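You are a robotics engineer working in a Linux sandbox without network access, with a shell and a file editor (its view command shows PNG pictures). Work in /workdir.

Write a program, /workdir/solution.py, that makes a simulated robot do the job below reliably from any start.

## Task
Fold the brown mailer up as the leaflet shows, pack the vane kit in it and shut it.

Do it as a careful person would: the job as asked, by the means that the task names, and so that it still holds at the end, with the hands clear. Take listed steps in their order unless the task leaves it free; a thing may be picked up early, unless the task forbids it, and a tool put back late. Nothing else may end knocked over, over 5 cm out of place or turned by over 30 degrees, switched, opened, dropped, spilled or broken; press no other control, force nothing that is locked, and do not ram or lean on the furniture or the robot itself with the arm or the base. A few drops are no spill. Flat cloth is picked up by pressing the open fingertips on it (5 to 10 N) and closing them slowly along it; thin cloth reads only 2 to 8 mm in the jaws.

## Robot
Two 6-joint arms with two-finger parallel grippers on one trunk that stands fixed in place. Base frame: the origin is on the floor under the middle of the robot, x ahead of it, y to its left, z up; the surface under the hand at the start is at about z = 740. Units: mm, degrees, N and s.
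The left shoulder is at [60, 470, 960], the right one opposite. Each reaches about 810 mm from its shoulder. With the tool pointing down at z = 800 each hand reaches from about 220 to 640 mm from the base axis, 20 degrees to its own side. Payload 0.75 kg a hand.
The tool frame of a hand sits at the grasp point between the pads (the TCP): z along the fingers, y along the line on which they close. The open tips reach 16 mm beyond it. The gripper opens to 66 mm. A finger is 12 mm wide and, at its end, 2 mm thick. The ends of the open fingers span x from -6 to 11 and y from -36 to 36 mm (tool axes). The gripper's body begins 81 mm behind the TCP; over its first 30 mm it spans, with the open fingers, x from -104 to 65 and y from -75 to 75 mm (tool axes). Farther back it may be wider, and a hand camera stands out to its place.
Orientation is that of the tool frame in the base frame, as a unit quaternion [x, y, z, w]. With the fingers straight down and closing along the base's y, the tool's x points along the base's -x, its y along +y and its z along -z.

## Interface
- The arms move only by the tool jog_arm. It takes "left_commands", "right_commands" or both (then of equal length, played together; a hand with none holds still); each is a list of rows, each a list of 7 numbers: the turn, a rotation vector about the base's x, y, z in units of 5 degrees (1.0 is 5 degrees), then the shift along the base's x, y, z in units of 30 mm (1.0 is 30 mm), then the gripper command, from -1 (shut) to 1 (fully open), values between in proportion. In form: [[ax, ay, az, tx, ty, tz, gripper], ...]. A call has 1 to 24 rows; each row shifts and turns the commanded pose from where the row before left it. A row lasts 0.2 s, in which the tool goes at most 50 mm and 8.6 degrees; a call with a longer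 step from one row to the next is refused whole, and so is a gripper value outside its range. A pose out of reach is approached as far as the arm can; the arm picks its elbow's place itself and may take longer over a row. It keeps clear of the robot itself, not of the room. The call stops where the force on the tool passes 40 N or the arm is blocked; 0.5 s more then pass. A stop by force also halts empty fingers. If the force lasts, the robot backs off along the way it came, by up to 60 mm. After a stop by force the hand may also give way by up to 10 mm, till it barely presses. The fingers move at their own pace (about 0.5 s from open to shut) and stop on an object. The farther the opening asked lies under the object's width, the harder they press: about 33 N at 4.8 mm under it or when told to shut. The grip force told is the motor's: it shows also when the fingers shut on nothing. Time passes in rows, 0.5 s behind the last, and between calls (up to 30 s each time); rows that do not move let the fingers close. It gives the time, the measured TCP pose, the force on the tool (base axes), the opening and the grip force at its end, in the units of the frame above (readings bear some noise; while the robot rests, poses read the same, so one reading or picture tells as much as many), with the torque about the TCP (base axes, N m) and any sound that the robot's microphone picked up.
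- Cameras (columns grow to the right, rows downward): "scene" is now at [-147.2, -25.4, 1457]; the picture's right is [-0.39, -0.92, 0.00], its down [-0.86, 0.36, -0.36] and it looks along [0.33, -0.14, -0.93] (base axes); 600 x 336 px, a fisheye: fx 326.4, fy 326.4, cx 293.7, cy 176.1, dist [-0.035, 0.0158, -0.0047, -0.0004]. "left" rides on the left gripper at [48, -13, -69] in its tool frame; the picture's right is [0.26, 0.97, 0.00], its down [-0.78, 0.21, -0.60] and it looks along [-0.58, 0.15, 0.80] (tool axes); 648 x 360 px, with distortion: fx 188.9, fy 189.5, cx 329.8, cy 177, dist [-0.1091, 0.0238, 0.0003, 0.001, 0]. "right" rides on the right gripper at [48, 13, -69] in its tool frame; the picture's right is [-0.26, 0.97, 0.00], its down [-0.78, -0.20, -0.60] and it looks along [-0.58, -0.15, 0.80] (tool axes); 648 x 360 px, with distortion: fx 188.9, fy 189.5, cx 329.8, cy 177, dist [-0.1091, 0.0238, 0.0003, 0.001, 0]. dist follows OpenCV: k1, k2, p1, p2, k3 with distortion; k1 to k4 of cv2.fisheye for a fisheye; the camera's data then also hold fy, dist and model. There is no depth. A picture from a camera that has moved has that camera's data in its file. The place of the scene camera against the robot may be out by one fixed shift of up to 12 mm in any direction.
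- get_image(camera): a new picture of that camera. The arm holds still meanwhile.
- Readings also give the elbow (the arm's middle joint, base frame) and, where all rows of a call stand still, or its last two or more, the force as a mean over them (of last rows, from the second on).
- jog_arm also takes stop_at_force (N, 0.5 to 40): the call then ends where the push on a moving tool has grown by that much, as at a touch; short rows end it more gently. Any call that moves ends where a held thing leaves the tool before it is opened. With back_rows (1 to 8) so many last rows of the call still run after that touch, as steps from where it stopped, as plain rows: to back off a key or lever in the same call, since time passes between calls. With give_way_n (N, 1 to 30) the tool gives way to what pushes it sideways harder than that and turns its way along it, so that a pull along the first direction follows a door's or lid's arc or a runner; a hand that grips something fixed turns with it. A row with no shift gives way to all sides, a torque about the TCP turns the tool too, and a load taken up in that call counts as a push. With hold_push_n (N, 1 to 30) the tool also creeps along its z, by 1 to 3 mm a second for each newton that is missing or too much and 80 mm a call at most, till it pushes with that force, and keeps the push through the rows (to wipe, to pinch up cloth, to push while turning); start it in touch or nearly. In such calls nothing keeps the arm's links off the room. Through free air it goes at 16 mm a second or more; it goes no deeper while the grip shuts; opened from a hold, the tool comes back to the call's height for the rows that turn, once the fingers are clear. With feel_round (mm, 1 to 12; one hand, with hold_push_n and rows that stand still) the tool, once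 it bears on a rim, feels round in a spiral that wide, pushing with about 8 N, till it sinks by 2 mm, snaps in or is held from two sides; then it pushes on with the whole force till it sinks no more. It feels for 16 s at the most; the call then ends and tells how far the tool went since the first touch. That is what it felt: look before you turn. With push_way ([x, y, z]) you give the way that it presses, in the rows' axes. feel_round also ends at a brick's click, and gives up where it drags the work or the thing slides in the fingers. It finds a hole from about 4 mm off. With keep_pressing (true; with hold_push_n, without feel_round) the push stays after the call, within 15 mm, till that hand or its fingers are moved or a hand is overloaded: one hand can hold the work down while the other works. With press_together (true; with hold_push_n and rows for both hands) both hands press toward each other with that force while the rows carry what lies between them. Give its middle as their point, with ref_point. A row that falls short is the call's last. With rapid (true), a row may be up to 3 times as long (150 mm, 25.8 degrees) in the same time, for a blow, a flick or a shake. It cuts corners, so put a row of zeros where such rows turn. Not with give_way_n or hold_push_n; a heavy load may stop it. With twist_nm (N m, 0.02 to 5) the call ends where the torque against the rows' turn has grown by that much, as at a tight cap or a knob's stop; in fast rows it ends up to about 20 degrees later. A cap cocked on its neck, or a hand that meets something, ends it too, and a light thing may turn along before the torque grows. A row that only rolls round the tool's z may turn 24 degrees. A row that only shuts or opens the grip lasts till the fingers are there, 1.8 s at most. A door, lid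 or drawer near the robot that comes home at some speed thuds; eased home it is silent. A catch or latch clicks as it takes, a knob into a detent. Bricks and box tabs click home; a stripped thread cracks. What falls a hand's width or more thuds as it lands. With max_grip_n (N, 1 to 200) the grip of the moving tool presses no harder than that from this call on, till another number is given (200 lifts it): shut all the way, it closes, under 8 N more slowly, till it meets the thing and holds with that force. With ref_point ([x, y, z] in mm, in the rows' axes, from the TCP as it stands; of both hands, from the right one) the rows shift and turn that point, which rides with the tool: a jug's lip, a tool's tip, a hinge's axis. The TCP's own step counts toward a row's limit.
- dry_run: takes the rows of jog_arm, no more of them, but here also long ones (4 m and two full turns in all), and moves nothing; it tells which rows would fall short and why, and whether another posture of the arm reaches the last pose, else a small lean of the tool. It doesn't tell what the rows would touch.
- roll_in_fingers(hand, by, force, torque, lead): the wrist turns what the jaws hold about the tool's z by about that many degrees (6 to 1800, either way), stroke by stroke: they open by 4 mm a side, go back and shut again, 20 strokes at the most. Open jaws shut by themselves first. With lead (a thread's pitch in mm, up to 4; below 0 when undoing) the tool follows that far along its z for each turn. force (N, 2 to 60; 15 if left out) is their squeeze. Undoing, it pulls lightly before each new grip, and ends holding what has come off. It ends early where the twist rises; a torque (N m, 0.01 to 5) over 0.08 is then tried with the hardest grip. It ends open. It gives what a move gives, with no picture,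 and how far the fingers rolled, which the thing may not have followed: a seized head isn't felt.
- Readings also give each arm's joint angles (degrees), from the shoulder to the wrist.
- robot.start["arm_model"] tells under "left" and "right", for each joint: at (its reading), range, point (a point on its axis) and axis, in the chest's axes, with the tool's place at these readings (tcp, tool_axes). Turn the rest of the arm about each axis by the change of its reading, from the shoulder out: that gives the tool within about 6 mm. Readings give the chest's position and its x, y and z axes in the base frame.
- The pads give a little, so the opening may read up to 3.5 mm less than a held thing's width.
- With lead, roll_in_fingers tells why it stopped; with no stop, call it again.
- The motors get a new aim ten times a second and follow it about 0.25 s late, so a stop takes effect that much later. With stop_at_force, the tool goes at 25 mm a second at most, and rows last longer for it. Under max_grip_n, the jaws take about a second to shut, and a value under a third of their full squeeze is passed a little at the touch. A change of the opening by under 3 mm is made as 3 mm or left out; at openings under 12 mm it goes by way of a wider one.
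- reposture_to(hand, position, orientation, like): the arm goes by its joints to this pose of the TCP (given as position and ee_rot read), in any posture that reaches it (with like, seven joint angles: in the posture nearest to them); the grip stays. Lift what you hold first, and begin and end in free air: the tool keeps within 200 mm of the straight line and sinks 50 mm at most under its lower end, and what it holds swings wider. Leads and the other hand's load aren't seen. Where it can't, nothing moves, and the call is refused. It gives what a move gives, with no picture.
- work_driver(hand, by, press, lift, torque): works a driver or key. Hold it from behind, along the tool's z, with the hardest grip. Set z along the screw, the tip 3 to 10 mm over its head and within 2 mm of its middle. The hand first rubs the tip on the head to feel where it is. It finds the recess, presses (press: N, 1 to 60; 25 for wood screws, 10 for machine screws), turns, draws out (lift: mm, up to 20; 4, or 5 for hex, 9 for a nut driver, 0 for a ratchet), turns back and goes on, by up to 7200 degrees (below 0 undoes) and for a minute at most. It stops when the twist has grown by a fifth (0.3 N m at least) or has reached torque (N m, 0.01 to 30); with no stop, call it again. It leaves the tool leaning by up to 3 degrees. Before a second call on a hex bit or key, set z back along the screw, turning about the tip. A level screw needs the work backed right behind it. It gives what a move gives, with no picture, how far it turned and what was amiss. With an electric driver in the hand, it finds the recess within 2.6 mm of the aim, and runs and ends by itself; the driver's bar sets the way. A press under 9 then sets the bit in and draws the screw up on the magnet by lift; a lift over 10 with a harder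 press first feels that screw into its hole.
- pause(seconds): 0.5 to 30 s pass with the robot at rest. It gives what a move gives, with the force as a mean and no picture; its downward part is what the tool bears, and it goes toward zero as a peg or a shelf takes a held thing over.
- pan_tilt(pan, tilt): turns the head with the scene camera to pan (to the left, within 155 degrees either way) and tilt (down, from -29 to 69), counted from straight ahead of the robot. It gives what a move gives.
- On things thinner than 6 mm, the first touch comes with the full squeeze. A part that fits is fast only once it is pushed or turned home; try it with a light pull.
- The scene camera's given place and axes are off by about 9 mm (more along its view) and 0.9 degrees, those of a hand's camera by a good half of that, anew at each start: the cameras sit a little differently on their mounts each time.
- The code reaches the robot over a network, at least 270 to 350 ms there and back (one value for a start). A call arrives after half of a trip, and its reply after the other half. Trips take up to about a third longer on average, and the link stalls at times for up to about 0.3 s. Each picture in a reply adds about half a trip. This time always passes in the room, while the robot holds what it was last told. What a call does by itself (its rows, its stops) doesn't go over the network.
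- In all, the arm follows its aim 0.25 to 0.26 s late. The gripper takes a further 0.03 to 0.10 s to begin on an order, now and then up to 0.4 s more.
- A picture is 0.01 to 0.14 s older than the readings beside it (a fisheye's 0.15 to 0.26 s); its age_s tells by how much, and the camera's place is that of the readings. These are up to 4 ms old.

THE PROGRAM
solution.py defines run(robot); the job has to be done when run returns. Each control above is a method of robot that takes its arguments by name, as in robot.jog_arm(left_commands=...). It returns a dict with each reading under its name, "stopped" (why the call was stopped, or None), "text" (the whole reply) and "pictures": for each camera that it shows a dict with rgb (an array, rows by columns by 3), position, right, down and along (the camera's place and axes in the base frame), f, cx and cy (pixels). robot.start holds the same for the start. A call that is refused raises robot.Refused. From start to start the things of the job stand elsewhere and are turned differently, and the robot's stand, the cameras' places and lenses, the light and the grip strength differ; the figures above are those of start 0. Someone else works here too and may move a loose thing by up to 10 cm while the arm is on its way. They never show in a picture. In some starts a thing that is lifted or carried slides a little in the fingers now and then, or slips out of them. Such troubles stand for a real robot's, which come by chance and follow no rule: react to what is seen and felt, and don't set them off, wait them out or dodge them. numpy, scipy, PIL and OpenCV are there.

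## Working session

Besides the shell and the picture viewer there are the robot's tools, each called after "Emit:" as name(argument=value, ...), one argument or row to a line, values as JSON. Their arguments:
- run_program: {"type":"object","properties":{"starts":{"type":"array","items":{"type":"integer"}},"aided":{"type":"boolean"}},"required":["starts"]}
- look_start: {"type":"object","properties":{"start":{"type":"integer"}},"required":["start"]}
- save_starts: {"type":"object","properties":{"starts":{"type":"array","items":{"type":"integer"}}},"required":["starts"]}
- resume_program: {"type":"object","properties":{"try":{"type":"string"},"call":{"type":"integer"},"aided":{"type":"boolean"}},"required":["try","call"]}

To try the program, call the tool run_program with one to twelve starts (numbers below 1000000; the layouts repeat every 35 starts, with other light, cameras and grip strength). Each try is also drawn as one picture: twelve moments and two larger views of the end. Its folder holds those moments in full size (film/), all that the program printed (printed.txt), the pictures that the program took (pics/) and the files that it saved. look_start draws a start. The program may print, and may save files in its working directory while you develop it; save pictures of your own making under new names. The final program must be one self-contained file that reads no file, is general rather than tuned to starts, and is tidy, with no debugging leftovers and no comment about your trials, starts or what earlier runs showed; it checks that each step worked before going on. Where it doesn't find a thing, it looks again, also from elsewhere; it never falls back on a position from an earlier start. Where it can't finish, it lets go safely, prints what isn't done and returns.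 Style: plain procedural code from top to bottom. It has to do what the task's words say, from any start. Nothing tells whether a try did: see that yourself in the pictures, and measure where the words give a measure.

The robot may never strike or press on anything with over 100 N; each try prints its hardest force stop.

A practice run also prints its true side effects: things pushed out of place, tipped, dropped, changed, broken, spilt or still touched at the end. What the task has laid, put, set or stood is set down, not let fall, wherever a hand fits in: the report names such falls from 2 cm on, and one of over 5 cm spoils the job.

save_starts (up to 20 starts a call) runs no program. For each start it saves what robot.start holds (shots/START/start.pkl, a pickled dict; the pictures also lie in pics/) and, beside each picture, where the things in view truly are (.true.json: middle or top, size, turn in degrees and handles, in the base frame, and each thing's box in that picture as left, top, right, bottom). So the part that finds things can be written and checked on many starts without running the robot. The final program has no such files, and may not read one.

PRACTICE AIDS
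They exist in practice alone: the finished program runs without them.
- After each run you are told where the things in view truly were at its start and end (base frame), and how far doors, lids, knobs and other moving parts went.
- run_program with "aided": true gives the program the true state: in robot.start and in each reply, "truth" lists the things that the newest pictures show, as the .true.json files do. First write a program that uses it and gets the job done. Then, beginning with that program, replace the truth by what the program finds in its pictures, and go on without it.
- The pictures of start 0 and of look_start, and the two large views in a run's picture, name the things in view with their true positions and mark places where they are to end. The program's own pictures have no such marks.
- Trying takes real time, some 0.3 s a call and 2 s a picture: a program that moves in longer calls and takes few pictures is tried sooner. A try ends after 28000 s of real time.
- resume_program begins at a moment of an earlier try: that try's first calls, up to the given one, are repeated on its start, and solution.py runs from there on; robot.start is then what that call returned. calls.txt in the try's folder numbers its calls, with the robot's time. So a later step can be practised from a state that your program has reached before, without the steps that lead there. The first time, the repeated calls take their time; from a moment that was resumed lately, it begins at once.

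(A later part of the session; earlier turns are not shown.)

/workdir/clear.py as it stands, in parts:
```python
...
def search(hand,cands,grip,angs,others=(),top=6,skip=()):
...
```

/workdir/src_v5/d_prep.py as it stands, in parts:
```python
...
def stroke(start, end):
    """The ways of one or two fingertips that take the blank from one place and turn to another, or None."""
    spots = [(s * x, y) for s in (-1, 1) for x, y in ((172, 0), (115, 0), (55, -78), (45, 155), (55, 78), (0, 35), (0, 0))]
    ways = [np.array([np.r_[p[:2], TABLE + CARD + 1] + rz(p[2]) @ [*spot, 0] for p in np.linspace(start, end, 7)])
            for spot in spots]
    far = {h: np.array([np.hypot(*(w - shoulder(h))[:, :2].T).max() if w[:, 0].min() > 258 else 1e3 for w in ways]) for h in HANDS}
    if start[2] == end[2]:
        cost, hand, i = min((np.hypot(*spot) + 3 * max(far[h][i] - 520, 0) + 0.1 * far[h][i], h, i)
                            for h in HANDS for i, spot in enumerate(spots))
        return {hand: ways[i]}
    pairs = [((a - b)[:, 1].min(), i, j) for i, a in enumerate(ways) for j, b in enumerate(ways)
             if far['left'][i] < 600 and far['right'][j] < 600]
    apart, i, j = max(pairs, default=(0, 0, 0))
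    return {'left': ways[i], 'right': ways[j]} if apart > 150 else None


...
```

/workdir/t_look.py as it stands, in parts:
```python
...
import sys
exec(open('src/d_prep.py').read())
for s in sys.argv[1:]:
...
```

```bash
cd /workdir && cat src/e_fold.py src/f_ears.py
```

```text
# ---------------------------------------------------------------- the front and the back

def inward(hand):
    """The heading of a hand that reaches in from its own side of the mailer."""
    return 90.0 - 90.0 * SIDE[hand]


def taken_along(pose, place):
    """The pose that goes with the mailer if that is put in another place."""
    turn = rz(place[2] - S['x'][PLACE][2])
    return pose._replace(place=np.r_[place[:2], TABLE] + turn @ (pose.place - mailer_pose()[0]), axes=turn @ pose.axes)


def caught_up(hand):
    """The mailer has gone along with the hand that holds it, by as much as that is off its goal across the front wall."""
    across = mailer_pose()[1][:, 1]
    S['x'][PLACE][:2] += across[:2] * (across @ (tip_pose(hand).place - goal_pose(hand).place))


def carry(robot, hand, place):
    """The hand that holds the mailer takes it along the table to another place."""
    pose, start = goal_pose(hand), S['x'][PLACE].copy()
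    way = [taken_along(pose, p)._replace(push=np.zeros(3)) for p in np.linspace(start, start + offset_from(place), 5)]
    move(robot, hand, way + [way[-1]._replace(push=pose.push)], step=10)
    S['x'][PLACE] = place
    may_have_moved(3, 3)
    feel(hand, 1, 8, 'the front wall')


def wall_pose(hand, name, turn, radius=40.0, lag=0.0, opening=CARD, touch=-4.0, push=0.0, rise=0.0, x=78.0, tilt=None):
    """A hand astride the front or back wall, with its fingertips at this radius from the crease. The hand may lag
    behind the wall's turn; its outer finger then meets the wall touch mm up from its tip. The base may rise from the back."""
    side = 1 if name == 'back' else -1
    tilt = tilt or 48.5 + 1.5 * side
    origin, frame = mailer_pose()
    wall, plane = [rx(side * (t - 90) - rise) for t in (turn, turn - lag)]
    crease = [-SIDE[hand] * x, 52.5, CARD / 2] + rx(-rise) @ [0, 52.5 * (side - 1), 0]
    point = crease + wall @ [0, side * CARD / 2, radius + touch] + plane @ [0, -side * opening / 2, -touch]
    grip = grip_for(opening) if opening > 12 else -1.0
    return Pose(origin + frame @ point, frame @ plane @ axes(inward(hand), tilt), grip, -push * UP)


def pry_pose(tip, force=0.0, grip=None, opening=OPENING, drag=0.0):
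    """The right hand with one fingertip on the base and the other beyond the front wall's edge, tipped over the first."""
    origin, frame = mailer_pose()
    inner = np.array([46, -52.5 + 8 - (OPENING - opening) / 2, CARD])
    return Pose(origin + frame @ (inner - rx(-tip)[:, 1] * opening / 2), frame @ rx(-tip) @ axes(180), grip,
                frame @ [0, drag, -force])


def scoop_pose(turn, lag=0.0, opening=CARD, depth=10.0, push=0.0):
    """The left hand, low and from the front, with the front wall's edge this far up its lower finger."""
    pose = wall_pose('left', 'front', turn, 53 - depth, lag, opening, depth, push, x=44, tilt=16)
    return pose._replace(axes=pose.axes @ rz(180))


def skimming(gap, height, push=0.0):
    """The same hand a gap short of the edge, with that finger at this height over the table."""
    return shifted(scoop_pose(8, -23, OPENING, push=push), mailer_pose()[1] @ [0, -gap, height])


def tipping():
    return [wall_pose('left', 'front', 62 - 0.35 * rise, push=2, rise=rise, x=60) for rise in np.linspace(0, 82, 8)]


def overbending(hand, name, radius, x):
    """The hand turns a wall in its jaws till it leans over the base; then the wall swivels on between the fingertips."""
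    way = []
    for turn in (75, 90, 105, 120, 129, 138, 146.5):
        lag = max(turn - 122, 0)
        pose = wall_pose(hand, name, turn, radius, lag, CARD + 10 * np.sin(np.radians(lag)), 0, (turn - 50) / 5.5, x=x)
        way.append(pose._replace(grip=-1.0))
    return way


def pry_edge(robot):
    """One right fingertip bears on the base; the other pinches the front wall's edge against it and takes it up a little
    by friction. The hand first feels for the table and the base, to lie level with them."""
    lowest = []
    for tip, rise in ((-7, 5.3), (3, 0)):
        touch = shifted(pry_pose(tip, grip=1.0), rise * UP)
        move(robot, 'right', [shifted(touch, 3 * UP), touch, touch._replace(push=-5 * UP)], step=5)
        now = tip_pose('right')
        lowest.append(now.place[2] - abs(now.axes[2, 1]) * OPENING / 2)
    level = np.clip(-2.0 - np.degrees((lowest[1] - lowest[0] - CARD) / OPENING), -4, -1)
    move(robot, 'right', [pry_pose(level, 5), pry_pose(level, 15)], step=3)
    move(robot, 'right', [pry_pose(level, 15, grip_for(53))], rest=1, max_grip_n=10.5)
    caught_up('right')
    return [pry_pose(level + tip, 15, opening=width('right'), drag=3) for tip in (0.3, 1.5, 4.5, 8.5)]


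def scoop_front(robot):
    """The left hand slips a finger under the edge that the right one pries up and bends the wall till it stays a little up.
    Then it slips the finger further under and takes the wall deep in its jaws."""
    go(robot, left=[skimming(48, 8)], right=[shifted(pry_pose(-7), 15 * UP)], step=15)
    settle(robot, 'right')
    move(robot, 'left', [skimming(48, 0), skimming(48, 0, 3)], step=4)
    height = tip_pose('left').place[2] - goal_pose('left').place[2] + 3
    move(robot, 'left', [skimming(48, height + 1), skimming(36, height)], step=5)
    height -= tip_pose('left').place[2] - goal_pose('left').place[2]
    prying = pry_edge(robot)
    go(robot, left=[skimming(gap, height) for gap in (32, 28, 24, 18, 1)], right=prying, step=6, rest=1)
    go(robot, left=[scoop_pose(*row) for row in ((14, -17, 58), (20, -13, 45), (27, -9, 32), (35, -4, 18), (44, 0))],
       right=[pry_pose(6, 15, 1.0), pry_pose(11, 15), pry_pose(15, 15)], step=6, rest=1, max_grip_n=200)
    feel('left', 1, 8, 'the front wall')
    expect('front', 20, 8)
    wait(robot, 3)
    move(robot, 'left', [scoop_pose(32, -4), scoop_pose(20, -13, 48), skimming(0, height + 2), skimming(-13, height + 1)], step=6)
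    move(robot, 'left', [scoop_pose(*row, 22) for row in ((24, -10, 42), (32, -5, 24), (40, 0, CARD))], step=6, rest=1)
    feel('left', 1, 8, 'the front wall')


def break_front(robot):
    """Bends the flat front wall for the first time, so that it stays half up."""
    bending = [scoop_pose(turn, depth=22, push=turn / 15) for turn in (40, 55, 70, 85, 100)]
    travel(robot, then=bending, left=skimming(48, 30))
    travel(robot, then=[pry_pose(0)], right=shifted(pry_pose(0, grip=1.0), 60 * UP))
    look(robot, 'left')
    look(robot, 'right')
    scoop_front(robot)
    lift_off(robot, 'right', 70, 20)
    go_home(robot, 'right')
    move(robot, 'left', bending, step=8)
    wait(robot, 3)
    feel('left', 1, 8, 'the front wall')
    move(robot, 'left', [scoop_pose(75, depth=22, push=2), scoop_pose(54, depth=22)], step=10)
    move(robot, 'left', [scoop_pose(52, 0, 30, 22)], rest=1)
    lift_off(robot, 'left', 50, 20)
    expect('front', 50, 6)
    may_have_moved(6, 3)


def tip_base(robot):
    """The left hand tips the base up while the right hand holds the back wall down, which bends the back crease."""
    holder = at(55, 70, CARD + 2, 180, 35, -90, 30, grip=-1.0)
    travel(robot, then=[holder], right=shifted(holder, 60 * UP))
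    press(robot, 18, right=holder)
    move(robot, 'left', tipping(), step=12)
    wait(robot, 8)
    move(robot, 'left', tipping()[:3:-1], step=15)
    lift_off(robot, 'right', 30, 30)
    go_home(robot, 'right')
    move(robot, 'left', tipping()[3::-1], step=15)
    expect('back', 38, 6)
    feel('left', 1, 8, 'the front wall')


def overbend(robot, hand, name, x):
    """Bends the wall that is in the jaws far past upright and keeps it there, so that it stays upright afterwards."""
    move(robot, hand, overbending(hand, name, 44, x)[:2], step=10)
    feel(hand, 1, 6, f'the {name} wall')
    radius = tip_pose(hand).place[2] - TABLE - CARD / 2
    caught_up(hand)
    move(robot, hand, overbending(hand, name, radius, x)[2:4], step=8)
    radius = np.clip((tip_pose(hand).place[2] - TABLE - CARD / 2) / np.sin(np.radians(120)), 34, radius)
    way = overbending(hand, name, radius, x)
    move(robot, hand, way[4:], step=6, rest=1, max_grip_n=13)
    for seconds in (0.5, 4, 8):
        bear_down(robot, hand, 24)
        wait(robot, seconds)
    expect(name, 86, 5)
    for side in HANDS:
        expect(f'{side} {name} ear', -8, 4)
    feel(hand, 1, 14, f'the {name} wall')
    move(robot, hand, [p._replace(push=p.push / 3) for p in way[-2:1:-1]] + [wall_pose(hand, name, 92, radius, x=x)], step=10)
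    move(robot, hand, [wall_pose(hand, name, 90, radius, x=x)._replace(grip=grip_for(28))], rest=1, max_grip_n=200)
    lift_off(robot, hand, 50, 20)
    may_have_moved(6, 3)


def grasp_wall(robot, hand, name, x, then=()):
    """Takes the end of a wall that has come up some way into the jaws."""
    def astride():
        return wall_pose(hand, name, angle(name), 46, lag=min(angle(name) - 52, 0), touch=8, x=x)

    then = [*then, *(taken_along(p, WORK_PLACE) for p in overbending(hand, name, 40, x))]
    travel(robot, then, **{hand: backed(astride(), 80)._replace(grip=grip_for(44))})
    look(robot, hand)
    move(robot, hand, [backed(astride(), d)._replace(grip=grip_for(44)) for d in (60, 0)], step=15)
    settle(robot, hand)
    move(robot, hand, [astride()], rest=3)
    move(robot, hand, [wall_pose(hand, name, 62, 46, push=4, x=x)], step=8)
    feel(hand, 1, 8, f'the {name} wall')
    expect(name, 62, 3)


def raise_front(robot):
    """Stands the front wall up, and on the way uses it as a handle to break the back crease."""
    survey(robot, ['front'], ['back'])
    if angle('front') < 28:
        square_up(robot)
        break_front(robot)
    grasp_wall(robot, 'left', 'front', 60, [taken_along(p, SECOND_PLACE) for p in tipping()])
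    for _ in range(3):
        if angle('back') < 25:
            carry(robot, 'left', SECOND_PLACE)
            look(robot, 'scene')
            tip_base(robot)
            carry(robot, 'left', WORK_PLACE)
            find_bend(take(robot, 'scene'), ['back'])
    if angle('back') < 25:
        raise Trouble('the back wall does not come up')
    if np.abs(offset_from(WORK_PLACE)).max() > 8:
        carry(robot, 'left', WORK_PLACE)
    look(robot, 'scene')
    overbend(robot, 'left', 'front', 60)


def raise_back(robot):
    upright = 83 - 2 * S['mishaps']
    survey(robot, ['back'])
    if angle('back') < upright:
        bring_back(robot)
        grasp_wall(robot, 'right', 'back', 76)
        overbend(robot, 'right', 'back', 76)
        survey(robot, ['back'])
    if angle('back') < upright:
        raise Trouble('the back wall has sprung back')


# ---------------------------------------------------------------- the ears

def holding(hand, opening=CARD, turn=90.0, push=0.0):
    return wall_pose(hand, 'front', turn, 28, opening=CARD, push=push, x=36, tilt=38)._replace(grip=grip_for(opening))


def hold(robot, hand):
    """Takes the front wall deep in the jaws and bears down on it, which keeps the mailer still and that wall upright.
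    A mailer that has strayed is taken back to its place."""
    turn = np.clip(angle('front'), 70, 90)
    travel(robot, then=[holding(hand)], **{hand: backed(holding(hand, 40, turn), 75)})
    look(robot, hand)
    move(robot, hand, [backed(holding(hand, 40, turn), 50), holding(hand, 30, turn)], step=15)
    settle(robot, hand)
    move(robot, hand, [holding(hand, 0, turn)], rest=1, max_grip_n=200)
    move(robot, hand, [holding(hand, 0, push=6)], step=6)
    feel(hand, 1, 5, 'the front wall')
    expect('front', 90, 1.5)
    if strayed(13, 4):
        carry(robot, hand, WORK_PLACE)


def let_go(robot, hand):
    move(robot, hand, [holding(hand, 0), holding(hand, 26)], rest=1)
    move(robot, hand, [backed(holding(hand, 26), 55)], step=15)
    expect('front', 88, 3)
    may_have_moved(3, 2)


def strayed(mm, degrees):
    """Whether the mailer is this far from its place; after a mishap, less counts."""
    off = offset_from(WORK_PLACE) * (2.5 if S['mishaps'] else 1)
    return np.hypot(*off[:2]) > mm or abs(off[2]) > degrees


def bring_back(robot):
    """Puts the half-folded mailer back where the hands reach round it, if it has strayed far."""
    if abs(offset_from(WORK_PLACE)[0]) > 45:
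        hand = 'left' if S['x'][PLACE][1] > 0 else 'right'
        spot = at(0, -15, CARD + 1 + KIT[2] * ('kit' in S['done'])).place
        travel(robot, **{hand: fingertip(hand, spot + 110 * UP)})
        slide(robot, **{hand: np.linspace(spot, spot + [*offset_from(WORK_PLACE)[:2], 0], 5)})
        S['x'][PLACE][:2] = WORK_PLACE[:2]
        may_have_moved(10, 5)
        survey(robot)
    if strayed(20, 7):
        hold(robot, 'left')
        let_go(robot, 'left')
        survey(robot)


# a flap's turn; the sweeping fingertip's radius, distance from the flap and height over an ear's foot; swing, opening
SWEEP = ((0, 36, 4, 14, 28, 40), (25, 36, 3, 14, 20, 40), (55, 33, 4, 16, 8, 40), (90, 27, 3, 22, 0, 40),
         (115, 23, 2, 25, 0, 34), (135, 21, 1.5, 25, 0, 24), (155, 20, 1.5, 25, 0, 14), (172, 19, 1.5, 25, 0, 0))
# how far off a flap's plane the sweep begins
BERTH = {'front ear': 31, 'back ear': 25, 'wing': 18}


def lid_plane(height):
    """How far behind the base's middle the raised lid is at this height."""
    leans = np.radians([90 - angle('back'), 90 - angle('back') - angle('lid')])
    return 52.5 + np.tan(leans) @ [53, height - 54.25]


def flap_way(hand, flap):
    """One finger sweeps an ear or a wing round its crease while the other comes up behind the panel that it hangs on;
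    then the jaws pinch both."""
    s, w = -SIDE[hand], -1 if flap == 'front ear' else 1
    panel = lid_plane(112) if flap == 'wing' else 52.5
    way = []
    for turn, radius, off, height, swing, opening in ((0, 36, BERTH[flap], 14, 28, BERTH[flap] + 23), *SWEEP):
        crease, tilt = 84.9, 49 + min(turn, 90) / 15
        if flap == 'front ear':
            tilt, swing = 45, 0
        elif flap == 'wing':
            crease, tilt, radius, height, swing = 77.1, 62, min(radius, 33), 112, min(swing, 20)
        c, n = np.cos(np.radians(turn)), np.sin(np.radians(turn))
        x, y = crease + radius * c + off * n, panel - radius * n + off * c
        way.append(at(s * x, w * y, height, inward(hand) + s * swing, tilt, grip=grip_for(opening),
                      finger=(0, -w * max(opening, 6) / 2, 0)))
    return way


def fold_flap(robot, hand, flap):
    """Folds an ear or a wing flat onto its panel, from where it springs back to a right angle."""
    name = f'{hand} {flap}'
    way = flap_way(hand, flap)
    travel(robot, then=way, **{hand: shifted(backed(way[0], 50), 20 * UP)})
    look(robot, hand)
    way = flap_way(hand, flap)
    move(robot, hand, [backed(way[0], 35), way[0]], step=15)
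    move(robot, hand, way[1:5], step=6)
    expect(name, 50, 25)
    move(robot, hand, way[5:], step=6)
    feel(hand, 2.7, 6, f'the {name}')
    S['done'].add(name)
    expect(name, 92, 6)
    move(robot, hand, way[-2:3:-1] + [backed(way[4], 25)], step=10)
    move(robot, hand, [backed(way[4], 60)])


def fold_ears(robot, hand):
    survey(robot)
    bring_back(robot)
    hold(robot, OTHER[hand])
    for flap in ('back ear', 'front ear'):
        if f'{hand} {flap}' not in S['done']:
            fold_flap(robot, hand, flap)
    let_go(robot, OTHER[hand])
```

```bash
cd /workdir && cat src/g_sides.py src/h_pack.py src/i_lid.py src/j_run.py
```

```text
# ---------------------------------------------------------------- the side walls

# outer wall, top and inner wall; the leading fingertip's place along the inner wall and off it; lean, opening, tilt
ROLL = ((15, 6, 5, 35, 15, 45, 0, 8), (32, 10, 9, 34, 7, 45, 0, 18), (52, 14, 12, 32, 3, 45, 0, 30),
        (72, 18, 16, 31, 3, 45, 20, 38), (88, 28, 16, 31, 3, 45, 44, 38), (90, 55, 15, 31, 4, 38, 48, 38),
        (90, 74, 16, 32, 4.5, 30, 50, 38), (90, 88, 32, 34, 4.5, 15, 46, 38), (90, 88, 57, 35, 3, 4, 34, 38))


def side_pose(hand, x, z, lean, opening, tilt):
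    """A hand that closes across its side wall, with its leading fingertip at this place."""
    origin, frame = mailer_pose()
    s = -SIDE[hand]
    turn = ry(s * lean)
    place = [s * x, tilt / 3, z] + turn @ [s * opening / 2, 0, 0]
    return Pose(origin + frame @ place, frame @ turn @ axes(90, tilt), grip_for(opening) if opening > 12 else -1.0)


def roll_way(hand):
    """One finger takes the side up and over the ears while the other comes to lie outside."""
    way = []
    for outer, top, inner, along, off, *rest in ROLL:
        turns = np.radians(np.cumsum([outer, top, inner, -90]))
        x, z = [88.3, CARD / 2] + np.array([np.cos(turns), np.sin(turns)]) @ [53, 6.9, along, off]
        way.append(side_pose(hand, x, z, *rest))
    return way


def heeled(hand, pose, degrees):
    """The pose of a hand that holds the mailer, when that is tipped over the base's edge on this hand's side."""
    origin, frame = mailer_pose()
    pivot = origin + frame @ [-SIDE[hand] * 88.3, 0, 0]
    turn = rotmat(-SIDE[hand] * degrees * frame[:, 1])
    return Pose(pivot + turn @ (pose.place - pivot), turn @ pose.axes, pose.grip)


def raise_side(robot, hand):
    """The holding hand heels the mailer over, so that the other gets its fingers under the flat side and takes it up."""
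    holder = OTHER[hand]
    travel(robot, then=roll_way(hand), **{hand: side_pose(hand, 235, 70, 45, 0, 0)})
    settle(robot, hand, 3)
    look(robot, hand)
    level, way = goal_pose(holder), roll_way(hand)
    go(robot, **{holder: [heeled(holder, level, d) for d in (0, 5, 10)],
                 hand: [side_pose(hand, 235, z, 45, 0, 0) for z in (50, 30, 13)]}, step=10)
    move(robot, hand, [side_pose(hand, 184, 13, 45, 0, 0)], step=10)
    move(robot, hand, way[:1], step=8)
    go(robot, **{holder: [heeled(holder, level, 5), level], hand: way[:2]}, step=8)
    move(robot, hand, way[2:], step=6)


def retake_side(robot, hand):
    """Gets the jaws round a side that has sprung half open. One finger stands it up, then the other bends it in."""
    rows = ((150, 110, 45, 66), (133, 75, 45, 66), (90, 77, 45, 66), (43, 84, 42, 60), (45, 61, 30, 49), (48, 41, 15, 42))
    way = [side_pose(hand, *row, 38) for row in rows] + roll_way(hand)[-1:]
    travel(robot, then=way, **{hand: way[0]})
    look(robot, hand)
    move(robot, hand, [side_pose(hand, *row, 38) for row in rows[1:]] + roll_way(hand)[-1:], step=7)


def pinch_side(robot, hand):
    """Pinches the inner wall in against the ears, low enough to make its tabs slide over the base.
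    The loosened jaws then wipe it down till the tabs stand in their slots."""
    def here(**changes):
        pose = goal_pose(hand)
        return pose._replace(place=np.r_[pose.place[:2], tip_pose(hand).place[2]], push=0 * UP)._replace(**changes)

    for height in (20, 15, 11):
        move(robot, hand, [side_pose(hand, 65, height, 0, 27, 38)], step=6)
        bear_down(robot, hand, 14)
        move(robot, hand, [side_pose(hand, 80.5, height - 1, 0, 9.5, 38)], step=4, rest=2)
        if width(hand) < 11:
            break
    for grip, push in ((12, 22), (8, 16)):
        if S['clicks'] < 2:
            move(robot, hand, [here()], step=4, rest=2, max_grip_n=grip)
            move(robot, hand, [here(push=-push * UP)], step=4)
    move(robot, hand, [here(push=-4 * UP), here(grip=grip_for(34))], step=5, rest=1, max_grip_n=200)
    move(robot, hand, [shifted(goal_pose(hand), 72 * UP)], step=13)


def roll_side(robot, hand):
    """Rolls a side wall over its ears and pinches its inner wall in against them."""
    names = [f'{hand} {part}' for part in ('outer', 'top', 'inner')]
    survey(robot, names)
    if angle(names[0]) > 78:
        return
    bring_back(robot)
    hold(robot, OTHER[hand])
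    S['clicks'] = 0
    if angle(names[0]) < 25:
        raise_side(robot, hand)
    else:
        retake_side(robot, hand)
    for name in names:
        expect(name, 90, 3)
    pinch_side(robot, hand)
    let_go(robot, OTHER[hand])
    survey(robot, names)
    if angle(names[0]) < 78:
        raise Trouble(f'the {hand} side wall has sprung open')


def seat_tabs(robot, hand):
    """Presses on a side wall's top, which levels it and drives both tabs home."""
    s = -SIDE[hand]
    for part, bend in (('outer', 90), ('top', 85), ('inner', 95), ('front ear', 90), ('back ear', 90)):
        expect(f'{hand} {part}', bend, 1)
    for name in ('front', 'back'):
        expect(name, 89.5, 1)
    survey(robot)
    for y, force in ((-4, 24), (-4, 30), (6, 30), (-26, 30)):
        top = at(s * 83.5, y, 57, inward(hand), 4, 0, -16 * s, grip=-1.0)
        travel(robot, then=[top], **{hand: shifted(top, [-25, 0, 50])})
        press(robot, force, **{hand: top})
        wait(robot, 2)
        lift_off(robot, hand, 40, 0)
        if S['clicks'] >= 2:
            return
    raise Trouble(f'the tabs of the {hand} side wall do not click')


# ---------------------------------------------------------------- the kit

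def steady(robot, hand, force):
    """Bears on the outer edge of a side wall's top, which keeps the mailer still and leaves its inside free."""
    def top():
        return at(-SIDE[hand] * x, -5, 61, inward(hand), 62, grip=grip_for(60))

    for x in (86 + S['mishaps'] % 3, 84, 81.5):
        travel(robot, then=[top()], **{hand: shifted(backed(top(), 40), 20 * UP)})
        look(robot, hand)
        move(robot, hand, [shifted(top(), 12 * UP)], step=13)
        settle(robot, hand, 1.2)
        try:
            return press(robot, force, 4.5, **{hand: top()})
        except Trouble:
            lift_off(robot, hand, 15, 15)
    raise Trouble('the hand finds no hold on the side wall')


def kit_pose(kit, height, grip=1.0):
    """The right hand over the kit, closing across its width."""
    return Pose(np.r_[kit[:2], TABLE + height], axes(90 + wrap(kit[2] - 90, 180), 15), grip)


def packing(y, z, grip=None):
    """The right hand over the base, leaning away from the lid."""
    return at(8, y, z, 180, 15, 0, -5, grip=grip)


def is_packed(kit):
    origin, frame = mailer_pose()
    x, y = (kit[:2] - origin[:2]) @ frame[:2, :2]
    return abs(x) < 45 and abs(y) < 32


def pick_kit(robot, kit):
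    travel(robot, then=[kit_pose(kit, 10), packing(4, 15)], right=kit_pose(kit, 90))
    near = find_kit(take(robot, 'right'))
    if near is None and S['mishaps'] > 1:
        near = kit
    if near is None or np.linalg.norm(near[:2] - kit[:2]) > 45:
        raise Trouble('the vane kit is not where it was')
    move(robot, 'right', [kit_pose(near, 45)])
    settle(robot, 'right', 1.5)
    move(robot, 'right', [kit_pose(near, 10)], step=13)
    settle(robot, 'right')
    move(robot, 'right', [kit_pose(near, 10, -1.0)], rest=1, max_grip_n=15)
    feel('right', 42, 53, 'the vane kit')
    S['carrying'] = True
    move(robot, 'right', [kit_pose(near, 28, -1.0)], step=12)


def pack_kit(robot):
    """Takes the kit low over the table to the mailer's side, lifts it in and sets it down on the base."""
    survey(robot)
    bring_back(robot)
    kit = look_for_kit(robot)
    if not is_packed(kit):
        steady(robot, 'left', 13)
        pick_kit(robot, kit)
        over = packing(-25, 88, -1.0)
        beside = shifted(over, mailer_pose()[1] @ [185, 0, 0])
        travel(robot, then=[over, packing(4, 15)], right=shifted(beside, -60 * UP))
        feel('right', 42, 53, 'the vane kit')
        move(robot, 'right', [beside, over, packing(-20, 78), packing(3, 72)], step=20)
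        feel('right', 42, 53, 'the vane kit')
        settle(robot, 'right')
        move(robot, 'right', [packing(3, 14), packing(3, 14)._replace(push=-3 * UP)], step=8)
        move(robot, 'right', [packing(3, 14, grip_for(56))], rest=1, max_grip_n=200)
        S['carrying'] = False
        move(robot, 'right', [packing(3, 40), packing(-3, 62), packing(-25, 85)], step=12)
        lift_off(robot, 'left')
        survey(robot)
        if not is_packed(look_for_kit(robot)):
            raise Trouble('the vane kit is not in the mailer')
    S['done'].add('kit')


# ---------------------------------------------------------------- the lid

def fold_wing(robot, hand):
    """The other hand holds the lid from above meanwhile."""
    holder = OTHER[hand]

    def astride(opening, rise=0):
        return at(SIDE[holder] * (12 - rise / 2), plane, 143 + rise, inward(holder), 20 + rise / 4, grip=grip_for(opening))

    survey(robot)
    bring_back(robot)
    plane = lid_plane(143)
    travel(robot, then=[astride(0)], **{holder: astride(44, 80)})
    look(robot, holder)
    plane = lid_plane(143)
    move(robot, holder, [astride(44, 75), astride(36)], step=15)
    settle(robot, holder)
    move(robot, holder, [astride(0)], rest=2)
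    feel(holder, 1, 5, 'the lid')
    move(robot, holder, [astride(0)._replace(push=-5 * UP)], step=6)
    may_have_moved(3, 1.5)
    expect('lid', angle('lid'), 2)
    if f'{hand} wing' not in S['done']:
        fold_flap(robot, hand, 'wing')
    plane = (tip_pose(holder).place - mailer_pose()[0]) @ mailer_pose()[1][:, 1]
    move(robot, holder, [astride(0), astride(30)], rest=1)
    move(robot, holder, [astride(30, 80)], step=15)
    may_have_moved(3, 2)


def tuck_grip(lid, tuck, opening=0.0, radius=19.0, tilt=17.0):
    """The right hand astride the tuck flap, at this radius from its crease, for given bends of lid and flap."""
    origin, frame = mailer_pose()
    place = [-19, 53, 54.25] + rx(lid) @ [0, 0, 101.6] + rx(lid + tuck) @ [0, 0, radius]
    return Pose(origin + frame @ place, frame @ rx(lid + tuck) @ axes(180, tilt), grip_for(opening))


def bend_tuck(robot):
    """The right hand takes the tuck flap from above and turns it forward while the lid leans back."""
    bends = [(0, 0), (-3, 25), (-10, 50), (-20, 75), (-32, 100), (-42, 116), (-50, 130)]
    travel(robot, then=[tuck_grip(*b) for b in bends], right=tuck_grip(0, 0, 44, 75, 32))
    look(robot, 'right')
    first = angle('lid'), angle('tuck')
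    move(robot, 'right', [tuck_grip(*first, 44, 65, 30), tuck_grip(*first, 36)], step=15)
    settle(robot, 'right')
    move(robot, 'right', [tuck_grip(*first)], rest=2)
    feel('right', 1, 5, 'the tuck flap')
    move(robot, 'right', [tuck_grip(*b) for b in bends if b[1] > first[1] + 10], step=7)
    wait(robot, 8)
    expect('lid', -17, 6)
    expect('tuck', 75, 5)
    feel('right', 1, 5, 'the tuck flap')
    move(robot, 'right', [tuck_grip(*b) for b in ((-35, 108), (-22, 88), (-12, 76))], step=10)
    move(robot, 'right', [tuck_grip(-12, 76, 24)], rest=1)
    move(robot, 'right', [tuck_grip(-12, 76, 24, 62)], step=12)


# the lid's bend; how far from the tuck flap the rear fingertip bears on it; the hand's turn, opening and push
SHUT = ((-8, 20, 0, 66), (20, 20, 0, 66), (42, 21, 0, 66), (48, 27, 0, 64), (48, 35, 0, 51), (49, 38, 3, 42), (52, 38, 8, 35),
        (62, 38, 17, 35, 1), (68, 38, 21, 36, 1), (74, 38, 24, 37, 2), (77, 36, 12, 41, 2), (79, 32, 6, 58, 2), (84, 28, 3, 60, 3))


def over_lid(lid, inset, turn, opening, push=0.0, tilt=17.0):
    """The right hand astride the corner between lid and tuck flap, with its rear fingertip on the lid."""
    origin, frame = mailer_pose()
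    place = [-15, 53, 54.25] + rx(lid) @ [0, CARD / 2, 101.6 - inset] + rx(turn) @ [0, -opening / 2, 1.5]
    return Pose(origin + frame @ place, frame @ rx(turn) @ axes(180, tilt), grip_for(opening), -push * UP)


def lower_lid(robot):
    """One finger brings the lid down while the other keeps the tuck flap bent so far that it goes in behind the front wall."""
    travel(robot, then=[over_lid(*row) for row in SHUT], right=shifted(over_lid(0, 20, 0, 66, tilt=32), 70 * UP))
    look(robot, 'right')
    first = min(angle('lid') - 10, 40)
    move(robot, 'right', [shifted(over_lid(first, 20, 0, 66, tilt=32), 62 * UP), over_lid(first, 20, 0, 66)], step=15)
    way = [over_lid(*row) for row in SHUT if row[0] > first]
    expect('lid', 35, 12)
    move(robot, 'right', way[:-9], step=10)
    settle(robot, 'right')
    for pose in way[-9:-3]:
        move(robot, 'right', [pose], step=6)
    if tip_pose('right').place[2] > goal_pose('right').place[2] + 5:
        move(robot, 'right', way[-5:-10:-1], step=6)
        raise Trouble('the tuck flap does not go in')
    for pose in way[-3:]:
        move(robot, 'right', [pose], step=6)


def is_shut(robot):
    """Looks at the lid and its tuck flap from the side."""
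    go_home(robot)
    view = at(215, 0, 70, 180, 35, grip=1.0)
    travel(robot, then=[view], right=shifted(view, 90 * UP))
    move(robot, 'right', [view])
    pic = take(robot, 'right')
    for _ in range(2):
        for name in ('lid', 'tuck'):
            find_bend(pic, [name])
        may_have_moved(4, 2)
        share = track(pic)
    go_home(robot)
    if share < 0.55:
        raise Trouble('the lid is not to be seen')
    return angle('lid') > 85 and angle('tuck') > 60


def shut_lid(robot):
    survey(robot, ['lid'], ['tuck'])
    bring_back(robot)
    if is_shut(robot):
        return
    if angle('tuck') < 50 and angle('lid') < 20:
        steady(robot, 'left', 18)
        bend_tuck(robot)
        lift_off(robot, 'left', 15, 15)
        may_have_moved(5, 2)
    steady(robot, 'left', 18)
    if angle('lid') > 62 and angle('lid') + angle('tuck') > 158:
        travel(robot, then=[over_lid(*SHUT[-1])], right=shifted(over_lid(*SHUT[-1][:4]), 70 * UP))
    else:
        lower_lid(robot)
    press(robot, 12, right=over_lid(90, 28, 3, 60))
    expect('lid', 89, 3)
    expect('tuck', 88, 4)
    wait(robot, 5)
    lift_off(robot, 'right', 40, 0)
    lift_off(robot, 'left')
    if not is_shut(robot):
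        raise Trouble('the lid has sprung open')


# ---------------------------------------------------------------- the job

def draw_back(robot):
    """Sets the kit down if it is in the hand, lets go of the card and takes both hands out of the work."""
    for _ in range(3):
        try:
            if S['carrying'] and width('right') > 40:
                pose = goal_pose('right')
                press(robot, 6, right=shifted(pose, (TABLE + 14 - pose.place[2]) * UP))
            S['carrying'] = False
            poses = {h: goal_pose(h)._replace(push=np.zeros(3)) for h in HANDS
                     if np.linalg.norm(goal_pose(h).place - home(h).place) > 15}
            for hand, pose in poses.items():
                move(robot, hand, [pose._replace(grip=grip_for(min(width(hand) + 20, OPENING)))], rest=1, max_grip_n=200)
            for hand in list(poses)[::-1]:
                lift_off(robot, hand, 50, 15)
            may_have_moved(8, 4)
            go_home(robot)
            for hand in HANDS:
                reposture(robot, hand, S['goal'][hand])
            return
        except Trouble:
            S['carrying'] = False


def attempt(robot, tries, step, *args):
    """Does a step. After a mishap the hands draw back, what they felt of their friction in it is dropped,
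    and the step begins again with a fresh look."""
    trail = dict(S['trail'])
    for S['mishaps'] in range(tries):
        try:
            return step(robot, *args)
        except Trouble:
            S['trail'] = dict(trail)
            draw_back(robot)
            S['trail'] = dict(trail)
            if S['mishaps'] == tries - 1:
                raise


def run(robot):
    start_state(robot)
    steps = [('making room', 8, get_ready), ('the front wall', 10, raise_front), ('the back wall', 6, raise_back)]
    steps += [(f'the {hand} ears', 6, fold_ears, hand) for hand in HANDS[::-1]]
    for hand in HANDS:
        steps += [(f'the {hand} side wall', 6, roll_side, hand), (f'the {hand} tabs', 2, seat_tabs, hand)]
    steps += [('packing the kit', 6, pack_kit)]
    steps += [(f'the {hand} wing', 6, fold_wing, hand) for hand in HANDS[::-1]]
    steps += [('shutting the lid', 6, shut_lid)]
    for i, (_, *step) in enumerate(steps):
        try:
            attempt(robot, *step)
        except Trouble as trouble:
            print(f'Stopped: {trouble}. Not done: ' + ', '.join(name for name, *_ in steps[i:]) + '.')
            return
    draw_back(robot)
    print('The mailer is folded, packed and shut.')
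```

```bash
cd /workdir && cat src/[a-j]_*.py > solution.py && python3 -m py_compile solution.py && wc -l solution.py && (python3 -m pyflakes solution.py 2>&1 | head; true) && python3 - <<'E'
import ast,re,collections
src=open('solution.py').read()
t=ast.parse(src)
names=collections.Counter(n.id for n in ast.walk(t) if isinstance(n,ast.Name) and isinstance(n.ctx,ast.Load))
for n in t.body:
    if isinstance(n,(ast.FunctionDef,ast.ClassDef)) and names[n.name]==0: print('unused def',n.name)
    if isinstance(n,ast.Assign):
        for x in ast.walk(n.targets[0]):
            if isinstance(x,ast.Name) and names[x.id]==0: print('unused const',x.id)
    if isinstance(n,(ast.Import,ast.ImportFrom)):
        for a in n.names:
            if names[a.asname or a.name]==0: print('unused import',a.name)
for f in ast.walk(t):
    if isinstance(f,ast.FunctionDef):
        loads={n.id for n in ast.walk(f) if isinstance(n,ast.Name) and isinstance(n.ctx,ast.Load)}
        for n in ast.walk(f):
            if isinstance(n,ast.Name) and isinstance(n.ctx,ast.Store) and n.id not in loads and n.id!='_': print('unused local',f.name,n.id)
        for a in f.args.args:
            if a.arg not in loads: print('unused arg',f.name,a.arg)
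print([l for l in src.splitlines() if re.search(r'open\(|truth|pickle|print\(|imwrite|\.save|trial|start \d',l)])
print(max(len(l) for l in src.splitlines()))
E
md5sum solution.py
```

```text
1646 solution.py
python3.13: No module named pyflakes
unused local stroke cost
["            print(f'Stopped: {trouble}. Not done: ' + ', '.join(name for name, *_ in steps[i:]) + '.')", "    print('The mailer is folded, packed and shut.')"]
131
eb0101a2f8ecd40ef0e674cb10249477  solution.py
```

```bash
cd /workdir && python3 - <<'E'
p='src/d_prep.py'
s=open(p).read()
a="""        cost, hand, i = min((np.hypot(*spot) + 3 * max(far[h][i] - 520, 0) + 0.1 * far[h][i], h, i)
                            for h in HANDS for i, spot in enumerate(spots))"""
b="""        _, hand, i = min((np.hypot(*spot) + 3 * max(far[h][i] - 520, 0) + 0.1 * far[h][i], h, i)
                         for h in HANDS for i, spot in enumerate(spots))"""
assert s.count(a)==1
open(p,'w').write(s.replace(a,b))
E
cat src/[a-j]_*.py > solution.py && python3 -m py_compile solution.py && cp solution.py final_v1.py && md5sum solution.py
```

```text
ddba02027e9b9da03075d73b15f78dfc  solution.py
```

Emit:
run_program(
  starts=[70,71,72,73,74,75,76,77,78,79,80,86],
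  aided=false,
)

```text
start 70: the program ran to its end; ended at 1017 s after 476 calls; force stops 0; side effects: none; picture: runs/078_start70/film.png
truly, at the start (base frame, mm): brown mailer middle [328.0, 169.0, 741.0], turned -96.0 degrees; vane kit middle [372.0, -139.0, 753.0], turned -137.0 degrees; brown mailer inside top [332.0, 169.0, 743.0], turned -96.0 degrees; brown mailer right inner wall middle [309.0, -4.0, 741.0], turned to 0.0 degrees (shut 90.0, open 0.0); brown mailer right wall top middle [312.0, 25.0, 741.0], turned to 0.0 degrees (shut 90.0, open 0.0); brown mailer right outer wall middle [315.0, 55.0, 741.0], turned to -0.0 degrees (shut 90.0, open 0.0); brown mailer right front ear middle [239.0, 71.0, 741.0], turned to -0.0 degrees (shut 90.0, open 0.0); brown mailer right back ear middle [393.0, 53.0, 741.0], turned to 0.0 degrees (shut 90.0, open 0.0); brown mailer right lid wing middle [474.0, 56.0, 741.0], turned to 0.0 degrees (shut 90.0, open 0.0); brown mailer front wall middle [250.0, 178.0, 741.0], turned to 0.0 degrees (shut 90.0, open 0.0); brown mailer back wall middle [407.0, 160.0, 741.0], turned to -0.0 degrees (shut 90.0, open 0.0); brown mailer left inner wall middle [348.0, 342.0, 741.0], turned to 0.0 degrees (shut 90.0, open 0.0); brown mailer left wall top middle [345.0, 313.0, 741.0], turned to 0.0 degrees (shut 90.0, open 0.0); brown mailer left back ear middle [418.0, 267.0, 741.0], turned to 0.0 degrees (shut 90.0, open 0.0); brown mailer left outer wall middle [341.0, 283.0, 741.0], turned to -0.0 degrees (shut 90.0, open 0.0); brown mailer left lid wing middle [495.0, 247.0, 741.0], turned to 0.0 degrees (shut 90.0, open 0.0)
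truly, at the end (base frame, mm): brown mailer middle [381.0, -6.0, 741.0], turned -90.0 degrees; vane kit middle [382.0, -9.0, 756.0], turned -95.0 degrees; brown mailer right wall top middle [382.0, -91.0, 795.0], turned to 87.7 degrees (shut 90.0, open 0.0); brown mailer left wall top middle [381.0, 79.0, 795.0], turned to 85.6 degrees (shut 90.0, open 0.0); brown mailer right front ear middle [352.0, -91.0, 767.0], turned to 89.4 degrees (shut 90.0, open 0.0); brown mailer left outer wall middle [381.0, 83.0, 768.0], turned to 89.5 degrees (shut 90.0, open 0.0); brown mailer right inner wall middle [382.0, -87.0, 769.0], turned to 91.5 degrees (shut 90.0, open 0.0); brown mailer right lid wing middle [382.0, -82.0, 773.0], turned to 91.6 degrees (shut 90.0, open 0.0); brown mailer left lid wing middle [381.0, 71.0, 773.0], turned to 91.6 degrees (shut 90.0, open 0.0); brown mailer right back ear middle [411.0, -91.0, 766.0], turned to 89.5 degrees (shut 90.0, open 0.0); brown mailer lid middle [382.0, -6.0, 792.0], turned to 91.3 degrees (shut 90.0, open 0.0); brown mailer front wall middle [329.0, -6.0, 768.0], turned to 89.2 degrees (shut 90.0, open 0.0); brown mailer tuck flap middle [332.0, -6.0, 767.0], turned to 88.2 degrees (shut 90.0, open 0.0); brown mailer back wall middle [433.0, -5.0, 768.0], turned to 91.3 degrees (shut 90.0, open 0.0)
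truly, parts that move: brown mailer right inner wall turns from 90 (shut) to 0 (open) degrees: 0 at the start, 0 to 107.5 on the way, 91.5 at the end; brown mailer right wall top turns from 90 (shut) to 0 (open) degrees: 0 at the start, 0 to 99.1 on the way, 87.7 at the end; brown mailer right outer wall turns from 90 (shut) to 0 (open) degrees: -0 at the start, -0 to 90.5 on the way, 89.5 at the end; brown mailer right front ear turns from 90 (shut) to 0 (open) degrees: -0 at the start, -33.8 to 172 on the way, 89.4 at the end; brown mailer right back ear turns from 90 (shut) to 0 (open) degrees: 0 at the start, -20.4 to 172 on the way, 89.5 at the end; brown mailer right lid wing turns from 90 (shut) to 0 (open) degrees: 0 at the start, -12.1 to 172 on the way, 91.6 at the end; brown mailer front wall turns from 90 (shut) to 0 (open) degrees: 0 at the start, 0 to 149.8 on the way, 89.2 at the end; brown mailer back wall turns from 90 (shut) to 0 (open) degrees: -0 at the start, -0 to 144 on the way, 91.3 at the end
The mailer is folded, packed and shut.

start 71: the program ran to its end; ended at 1066 s after 491 calls; force stops 0; side effects: none; picture: runs/078_start71/film.png
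truly, at the start (base frame, mm): brown mailer middle [231.0, 85.0, 741.0], turned -90.0 degrees; vane kit middle [334.0, -221.0, 753.0], turned -3.0 degrees; brown mailer inside top [235.0, 85.0, 743.0], turned -90.0 degrees; brown mailer left lid wing middle [388.0, 182.0, 741.0], turned to 0.0 degrees (shut 90.0, open 0.0); brown mailer left back ear middle [308.0, 193.0, 741.0], turned to 0.0 degrees (shut 90.0, open 0.0); brown mailer lid middle [388.0, 86.0, 741.0], turned to -0.0 degrees (shut 90.0, open 0.0); brown mailer back wall middle [310.0, 86.0, 741.0], turned to -0.0 degrees (shut 90.0, open 0.0); brown mailer tuck flap middle [461.0, 87.0, 741.0], turned to -0.0 degrees (shut 90.0, open 0.0); brown mailer left outer wall middle [231.0, 200.0, 741.0], turned to -0.0 degrees (shut 90.0, open 0.0); brown mailer left wall top middle [230.0, 230.0, 741.0], turned to 0.0 degrees (shut 90.0, open 0.0); brown mailer left inner wall middle [230.0, 259.0, 741.0], turned to 0.0 degrees (shut 90.0, open 0.0); brown mailer right lid wing middle [389.0, -10.0, 741.0], turned to 0.0 degrees (shut 90.0, open 0.0); brown mailer right inner wall middle [232.0, -89.0, 741.0], turned to 0.0 degrees (shut 90.0, open 0.0); brown mailer right wall top middle [232.0, -60.0, 741.0], turned to 0.0 degrees (shut 90.0, open 0.0); brown mailer right outer wall middle [232.0, -30.0, 741.0], turned to -0.0 degrees (shut 90.0, open 0.0); brown mailer right back ear middle [310.0, -22.0, 741.0], turned to 0.0 degrees (shut 90.0, open 0.0)
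truly, at the end (base frame, mm): brown mailer middle [379.0, -12.0, 741.0], turned -88.0 degrees; vane kit middle [381.0, -11.0, 756.0], turned -97.0 degrees; brown mailer right wall top middle [381.0, -97.0, 795.0], turned to 85.7 degrees (shut 90.0, open 0.0); brown mailer right front ear middle [351.0, -98.0, 767.0], turned to 89.4 degrees (shut 90.0, open 0.0); brown mailer right outer wall middle [381.0, -101.0, 768.0], turned to 89.5 degrees (shut 90.0, open 0.0); brown mailer left wall top middle [376.0, 73.0, 795.0], turned to 87.0 degrees (shut 90.0, open 0.0); brown mailer right inner wall middle [381.0, -94.0, 769.0], turned to 93.5 degrees (shut 90.0, open 0.0); brown mailer right lid wing middle [381.0, -89.0, 773.0], turned to 91.4 degrees (shut 90.0, open 0.0); brown mailer right back ear middle [410.0, -96.0, 766.0], turned to 89.5 degrees (shut 90.0, open 0.0); brown mailer left outer wall middle [376.0, 76.0, 768.0], turned to 89.5 degrees (shut 90.0, open 0.0); brown mailer left lid wing middle [377.0, 63.0, 773.0], turned to 95.0 degrees (shut 90.0, open 0.0); brown mailer lid middle [379.0, -12.0, 792.0], turned to 91.3 degrees (shut 90.0, open 0.0); brown mailer front wall middle [326.0, -14.0, 768.0], turned to 89.1 degrees (shut 90.0, open 0.0); brown mailer tuck flap middle [329.0, -14.0, 767.0], turned to 88.2 degrees (shut 90.0, open 0.0); brown mailer back wall middle [430.0, -11.0, 768.0], turned to 91.4 degrees (shut 90.0, open 0.0)
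truly, parts that move: brown mailer left lid wing turns from 90 (shut) to 0 (open) degrees: 0 at the start, 0 to 172 on the way, 95 at the end; brown mailer left back ear turns from 90 (shut) to 0 (open) degrees: 0 at the start, -21 to 172 on the way, 90.1 at the end; brown mailer lid turns from 90 (shut) to 0 (open) degrees: -0 at the start, -37.5 to 91.3 on the way, 91.3 at the end; brown mailer back wall turns from 90 (shut) to 0 (open) degrees: -0 at the start, -0.1 to 143.9 on the way, 91.4 at the end; brown mailer tuck flap turns from 90 (shut) to 0 (open) degrees: -0 at the start, -0 to 130.3 on the way, 88.2 at the end; brown mailer left outer wall turns from 90 (shut) to 0 (open) degrees: -0 at the start, -0.1 to 90.5 on the way, 89.5 at the end; brown mailer left wall top turns from 90 (shut) to 0 (open) degrees: 0 at the start, -0.3 to 95.9 on the way, 87 at the end; brown mailer left inner wall turns from 90 (shut) to 0 (open) degrees: 0 at the start, 0 to 109.2 on the way, 92.3 at the end
The mailer is folded, packed and shut.

start 72: the program ran to its end; ended at 1008 s after 471 calls; force stops 0; side effects: none; picture: runs/078_start72/film.png
truly, at the start (base frame, mm): brown mailer middle [334.0, 81.0, 741.0], turned -107.0 degrees; vane kit middle [323.0, -170.0, 753.0], turned -27.0 degrees; brown mailer inside top [338.0, 80.0, 743.0], turned -107.0 degrees; brown mailer left outer wall middle [367.0, 191.0, 741.0], turned to -0.0 degrees (shut 90.0, open 0.0); brown mailer left back ear middle [439.0, 162.0, 741.0], turned to 0.0 degrees (shut 90.0, open 0.0); brown mailer left wall top middle [376.0, 220.0, 741.0], turned to 0.0 degrees (shut 90.0, open 0.0); brown mailer left inner wall middle [384.0, 248.0, 741.0],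 turned to 0.0 degrees (shut 90.0, open 0.0); brown mailer back wall middle [410.0, 58.0, 741.0], turned to -0.0 degrees (shut 90.0, open 0.0); brown mailer left front ear middle [291.0, 207.0, 741.0], turned to -0.0 degrees (shut 90.0, open 0.0); brown mailer left lid wing middle [512.0, 128.0, 741.0], turned to 0.0 degrees (shut 90.0, open 0.0); brown mailer front wall middle [259.0, 104.0, 741.0], turned to 0.0 degrees (shut 90.0, open 0.0); brown mailer right inner wall middle [284.0, -86.0, 741.0], turned to 0.0 degrees (shut 90.0, open 0.0); brown mailer right wall top middle [293.0, -58.0, 741.0], turned to 0.0 degrees (shut 90.0, open 0.0); brown mailer lid middle [484.0, 36.0, 741.0], turned to -0.0 degrees (shut 90.0, open 0.0); brown mailer right back ear middle [378.0, -44.0, 741.0], turned to 0.0 degrees (shut 90.0, open 0.0); brown mailer right outer wall middle [301.0, -29.0, 741.0], turned to -0.0 degrees (shut 90.0, open 0.0)
truly, at the end (base frame, mm): brown mailer middle [379.0, 1.0, 741.0], turned -89.0 degrees; vane kit middle [381.0, 1.0, 756.0], turned -95.0 degrees; brown mailer right wall top middle [380.0, -85.0, 795.0], turned to 85.9 degrees (shut 90.0, open 0.0); brown mailer left wall top middle [377.0, 86.0, 795.0], turned to 86.0 degrees (shut 90.0, open 0.0); brown mailer right front ear middle [350.0, -85.0, 767.0], turned to 89.4 degrees (shut 90.0, open 0.0); brown mailer right outer wall middle [380.0, -88.0, 768.0], turned to 89.5 degrees (shut 90.0, open 0.0); brown mailer left outer wall middle [377.0, 89.0, 768.0], turned to 89.5 degrees (shut 90.0, open 0.0); brown mailer right inner wall middle [380.0, -81.0, 769.0], turned to 93.3 degrees (shut 90.0, open 0.0); brown mailer right lid wing middle [381.0, -76.0, 773.0], turned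 to 91.2 degrees (shut 90.0, open 0.0); brown mailer left lid wing middle [378.0, 77.0, 773.0], turned to 91.2 degrees (shut 90.0, open 0.0); brown mailer right back ear middle [409.0, -84.0, 766.0], turned to 89.5 degrees (shut 90.0, open 0.0); brown mailer lid middle [379.0, 1.0, 792.0], turned to 91.3 degrees (shut 90.0, open 0.0); brown mailer front wall middle [326.0, 0.0, 768.0], turned to 89.2 degrees (shut 90.0, open 0.0); brown mailer tuck flap middle [329.0, 0.0, 767.0], turned to 88.2 degrees (shut 90.0, open 0.0); leaflet middle [657.0, 202.0, 873.0], turned -74.0 degrees; brown mailer back wall middle [431.0, 2.0, 768.0], turned to 91.3 degrees (shut 90.0, open 0.0)
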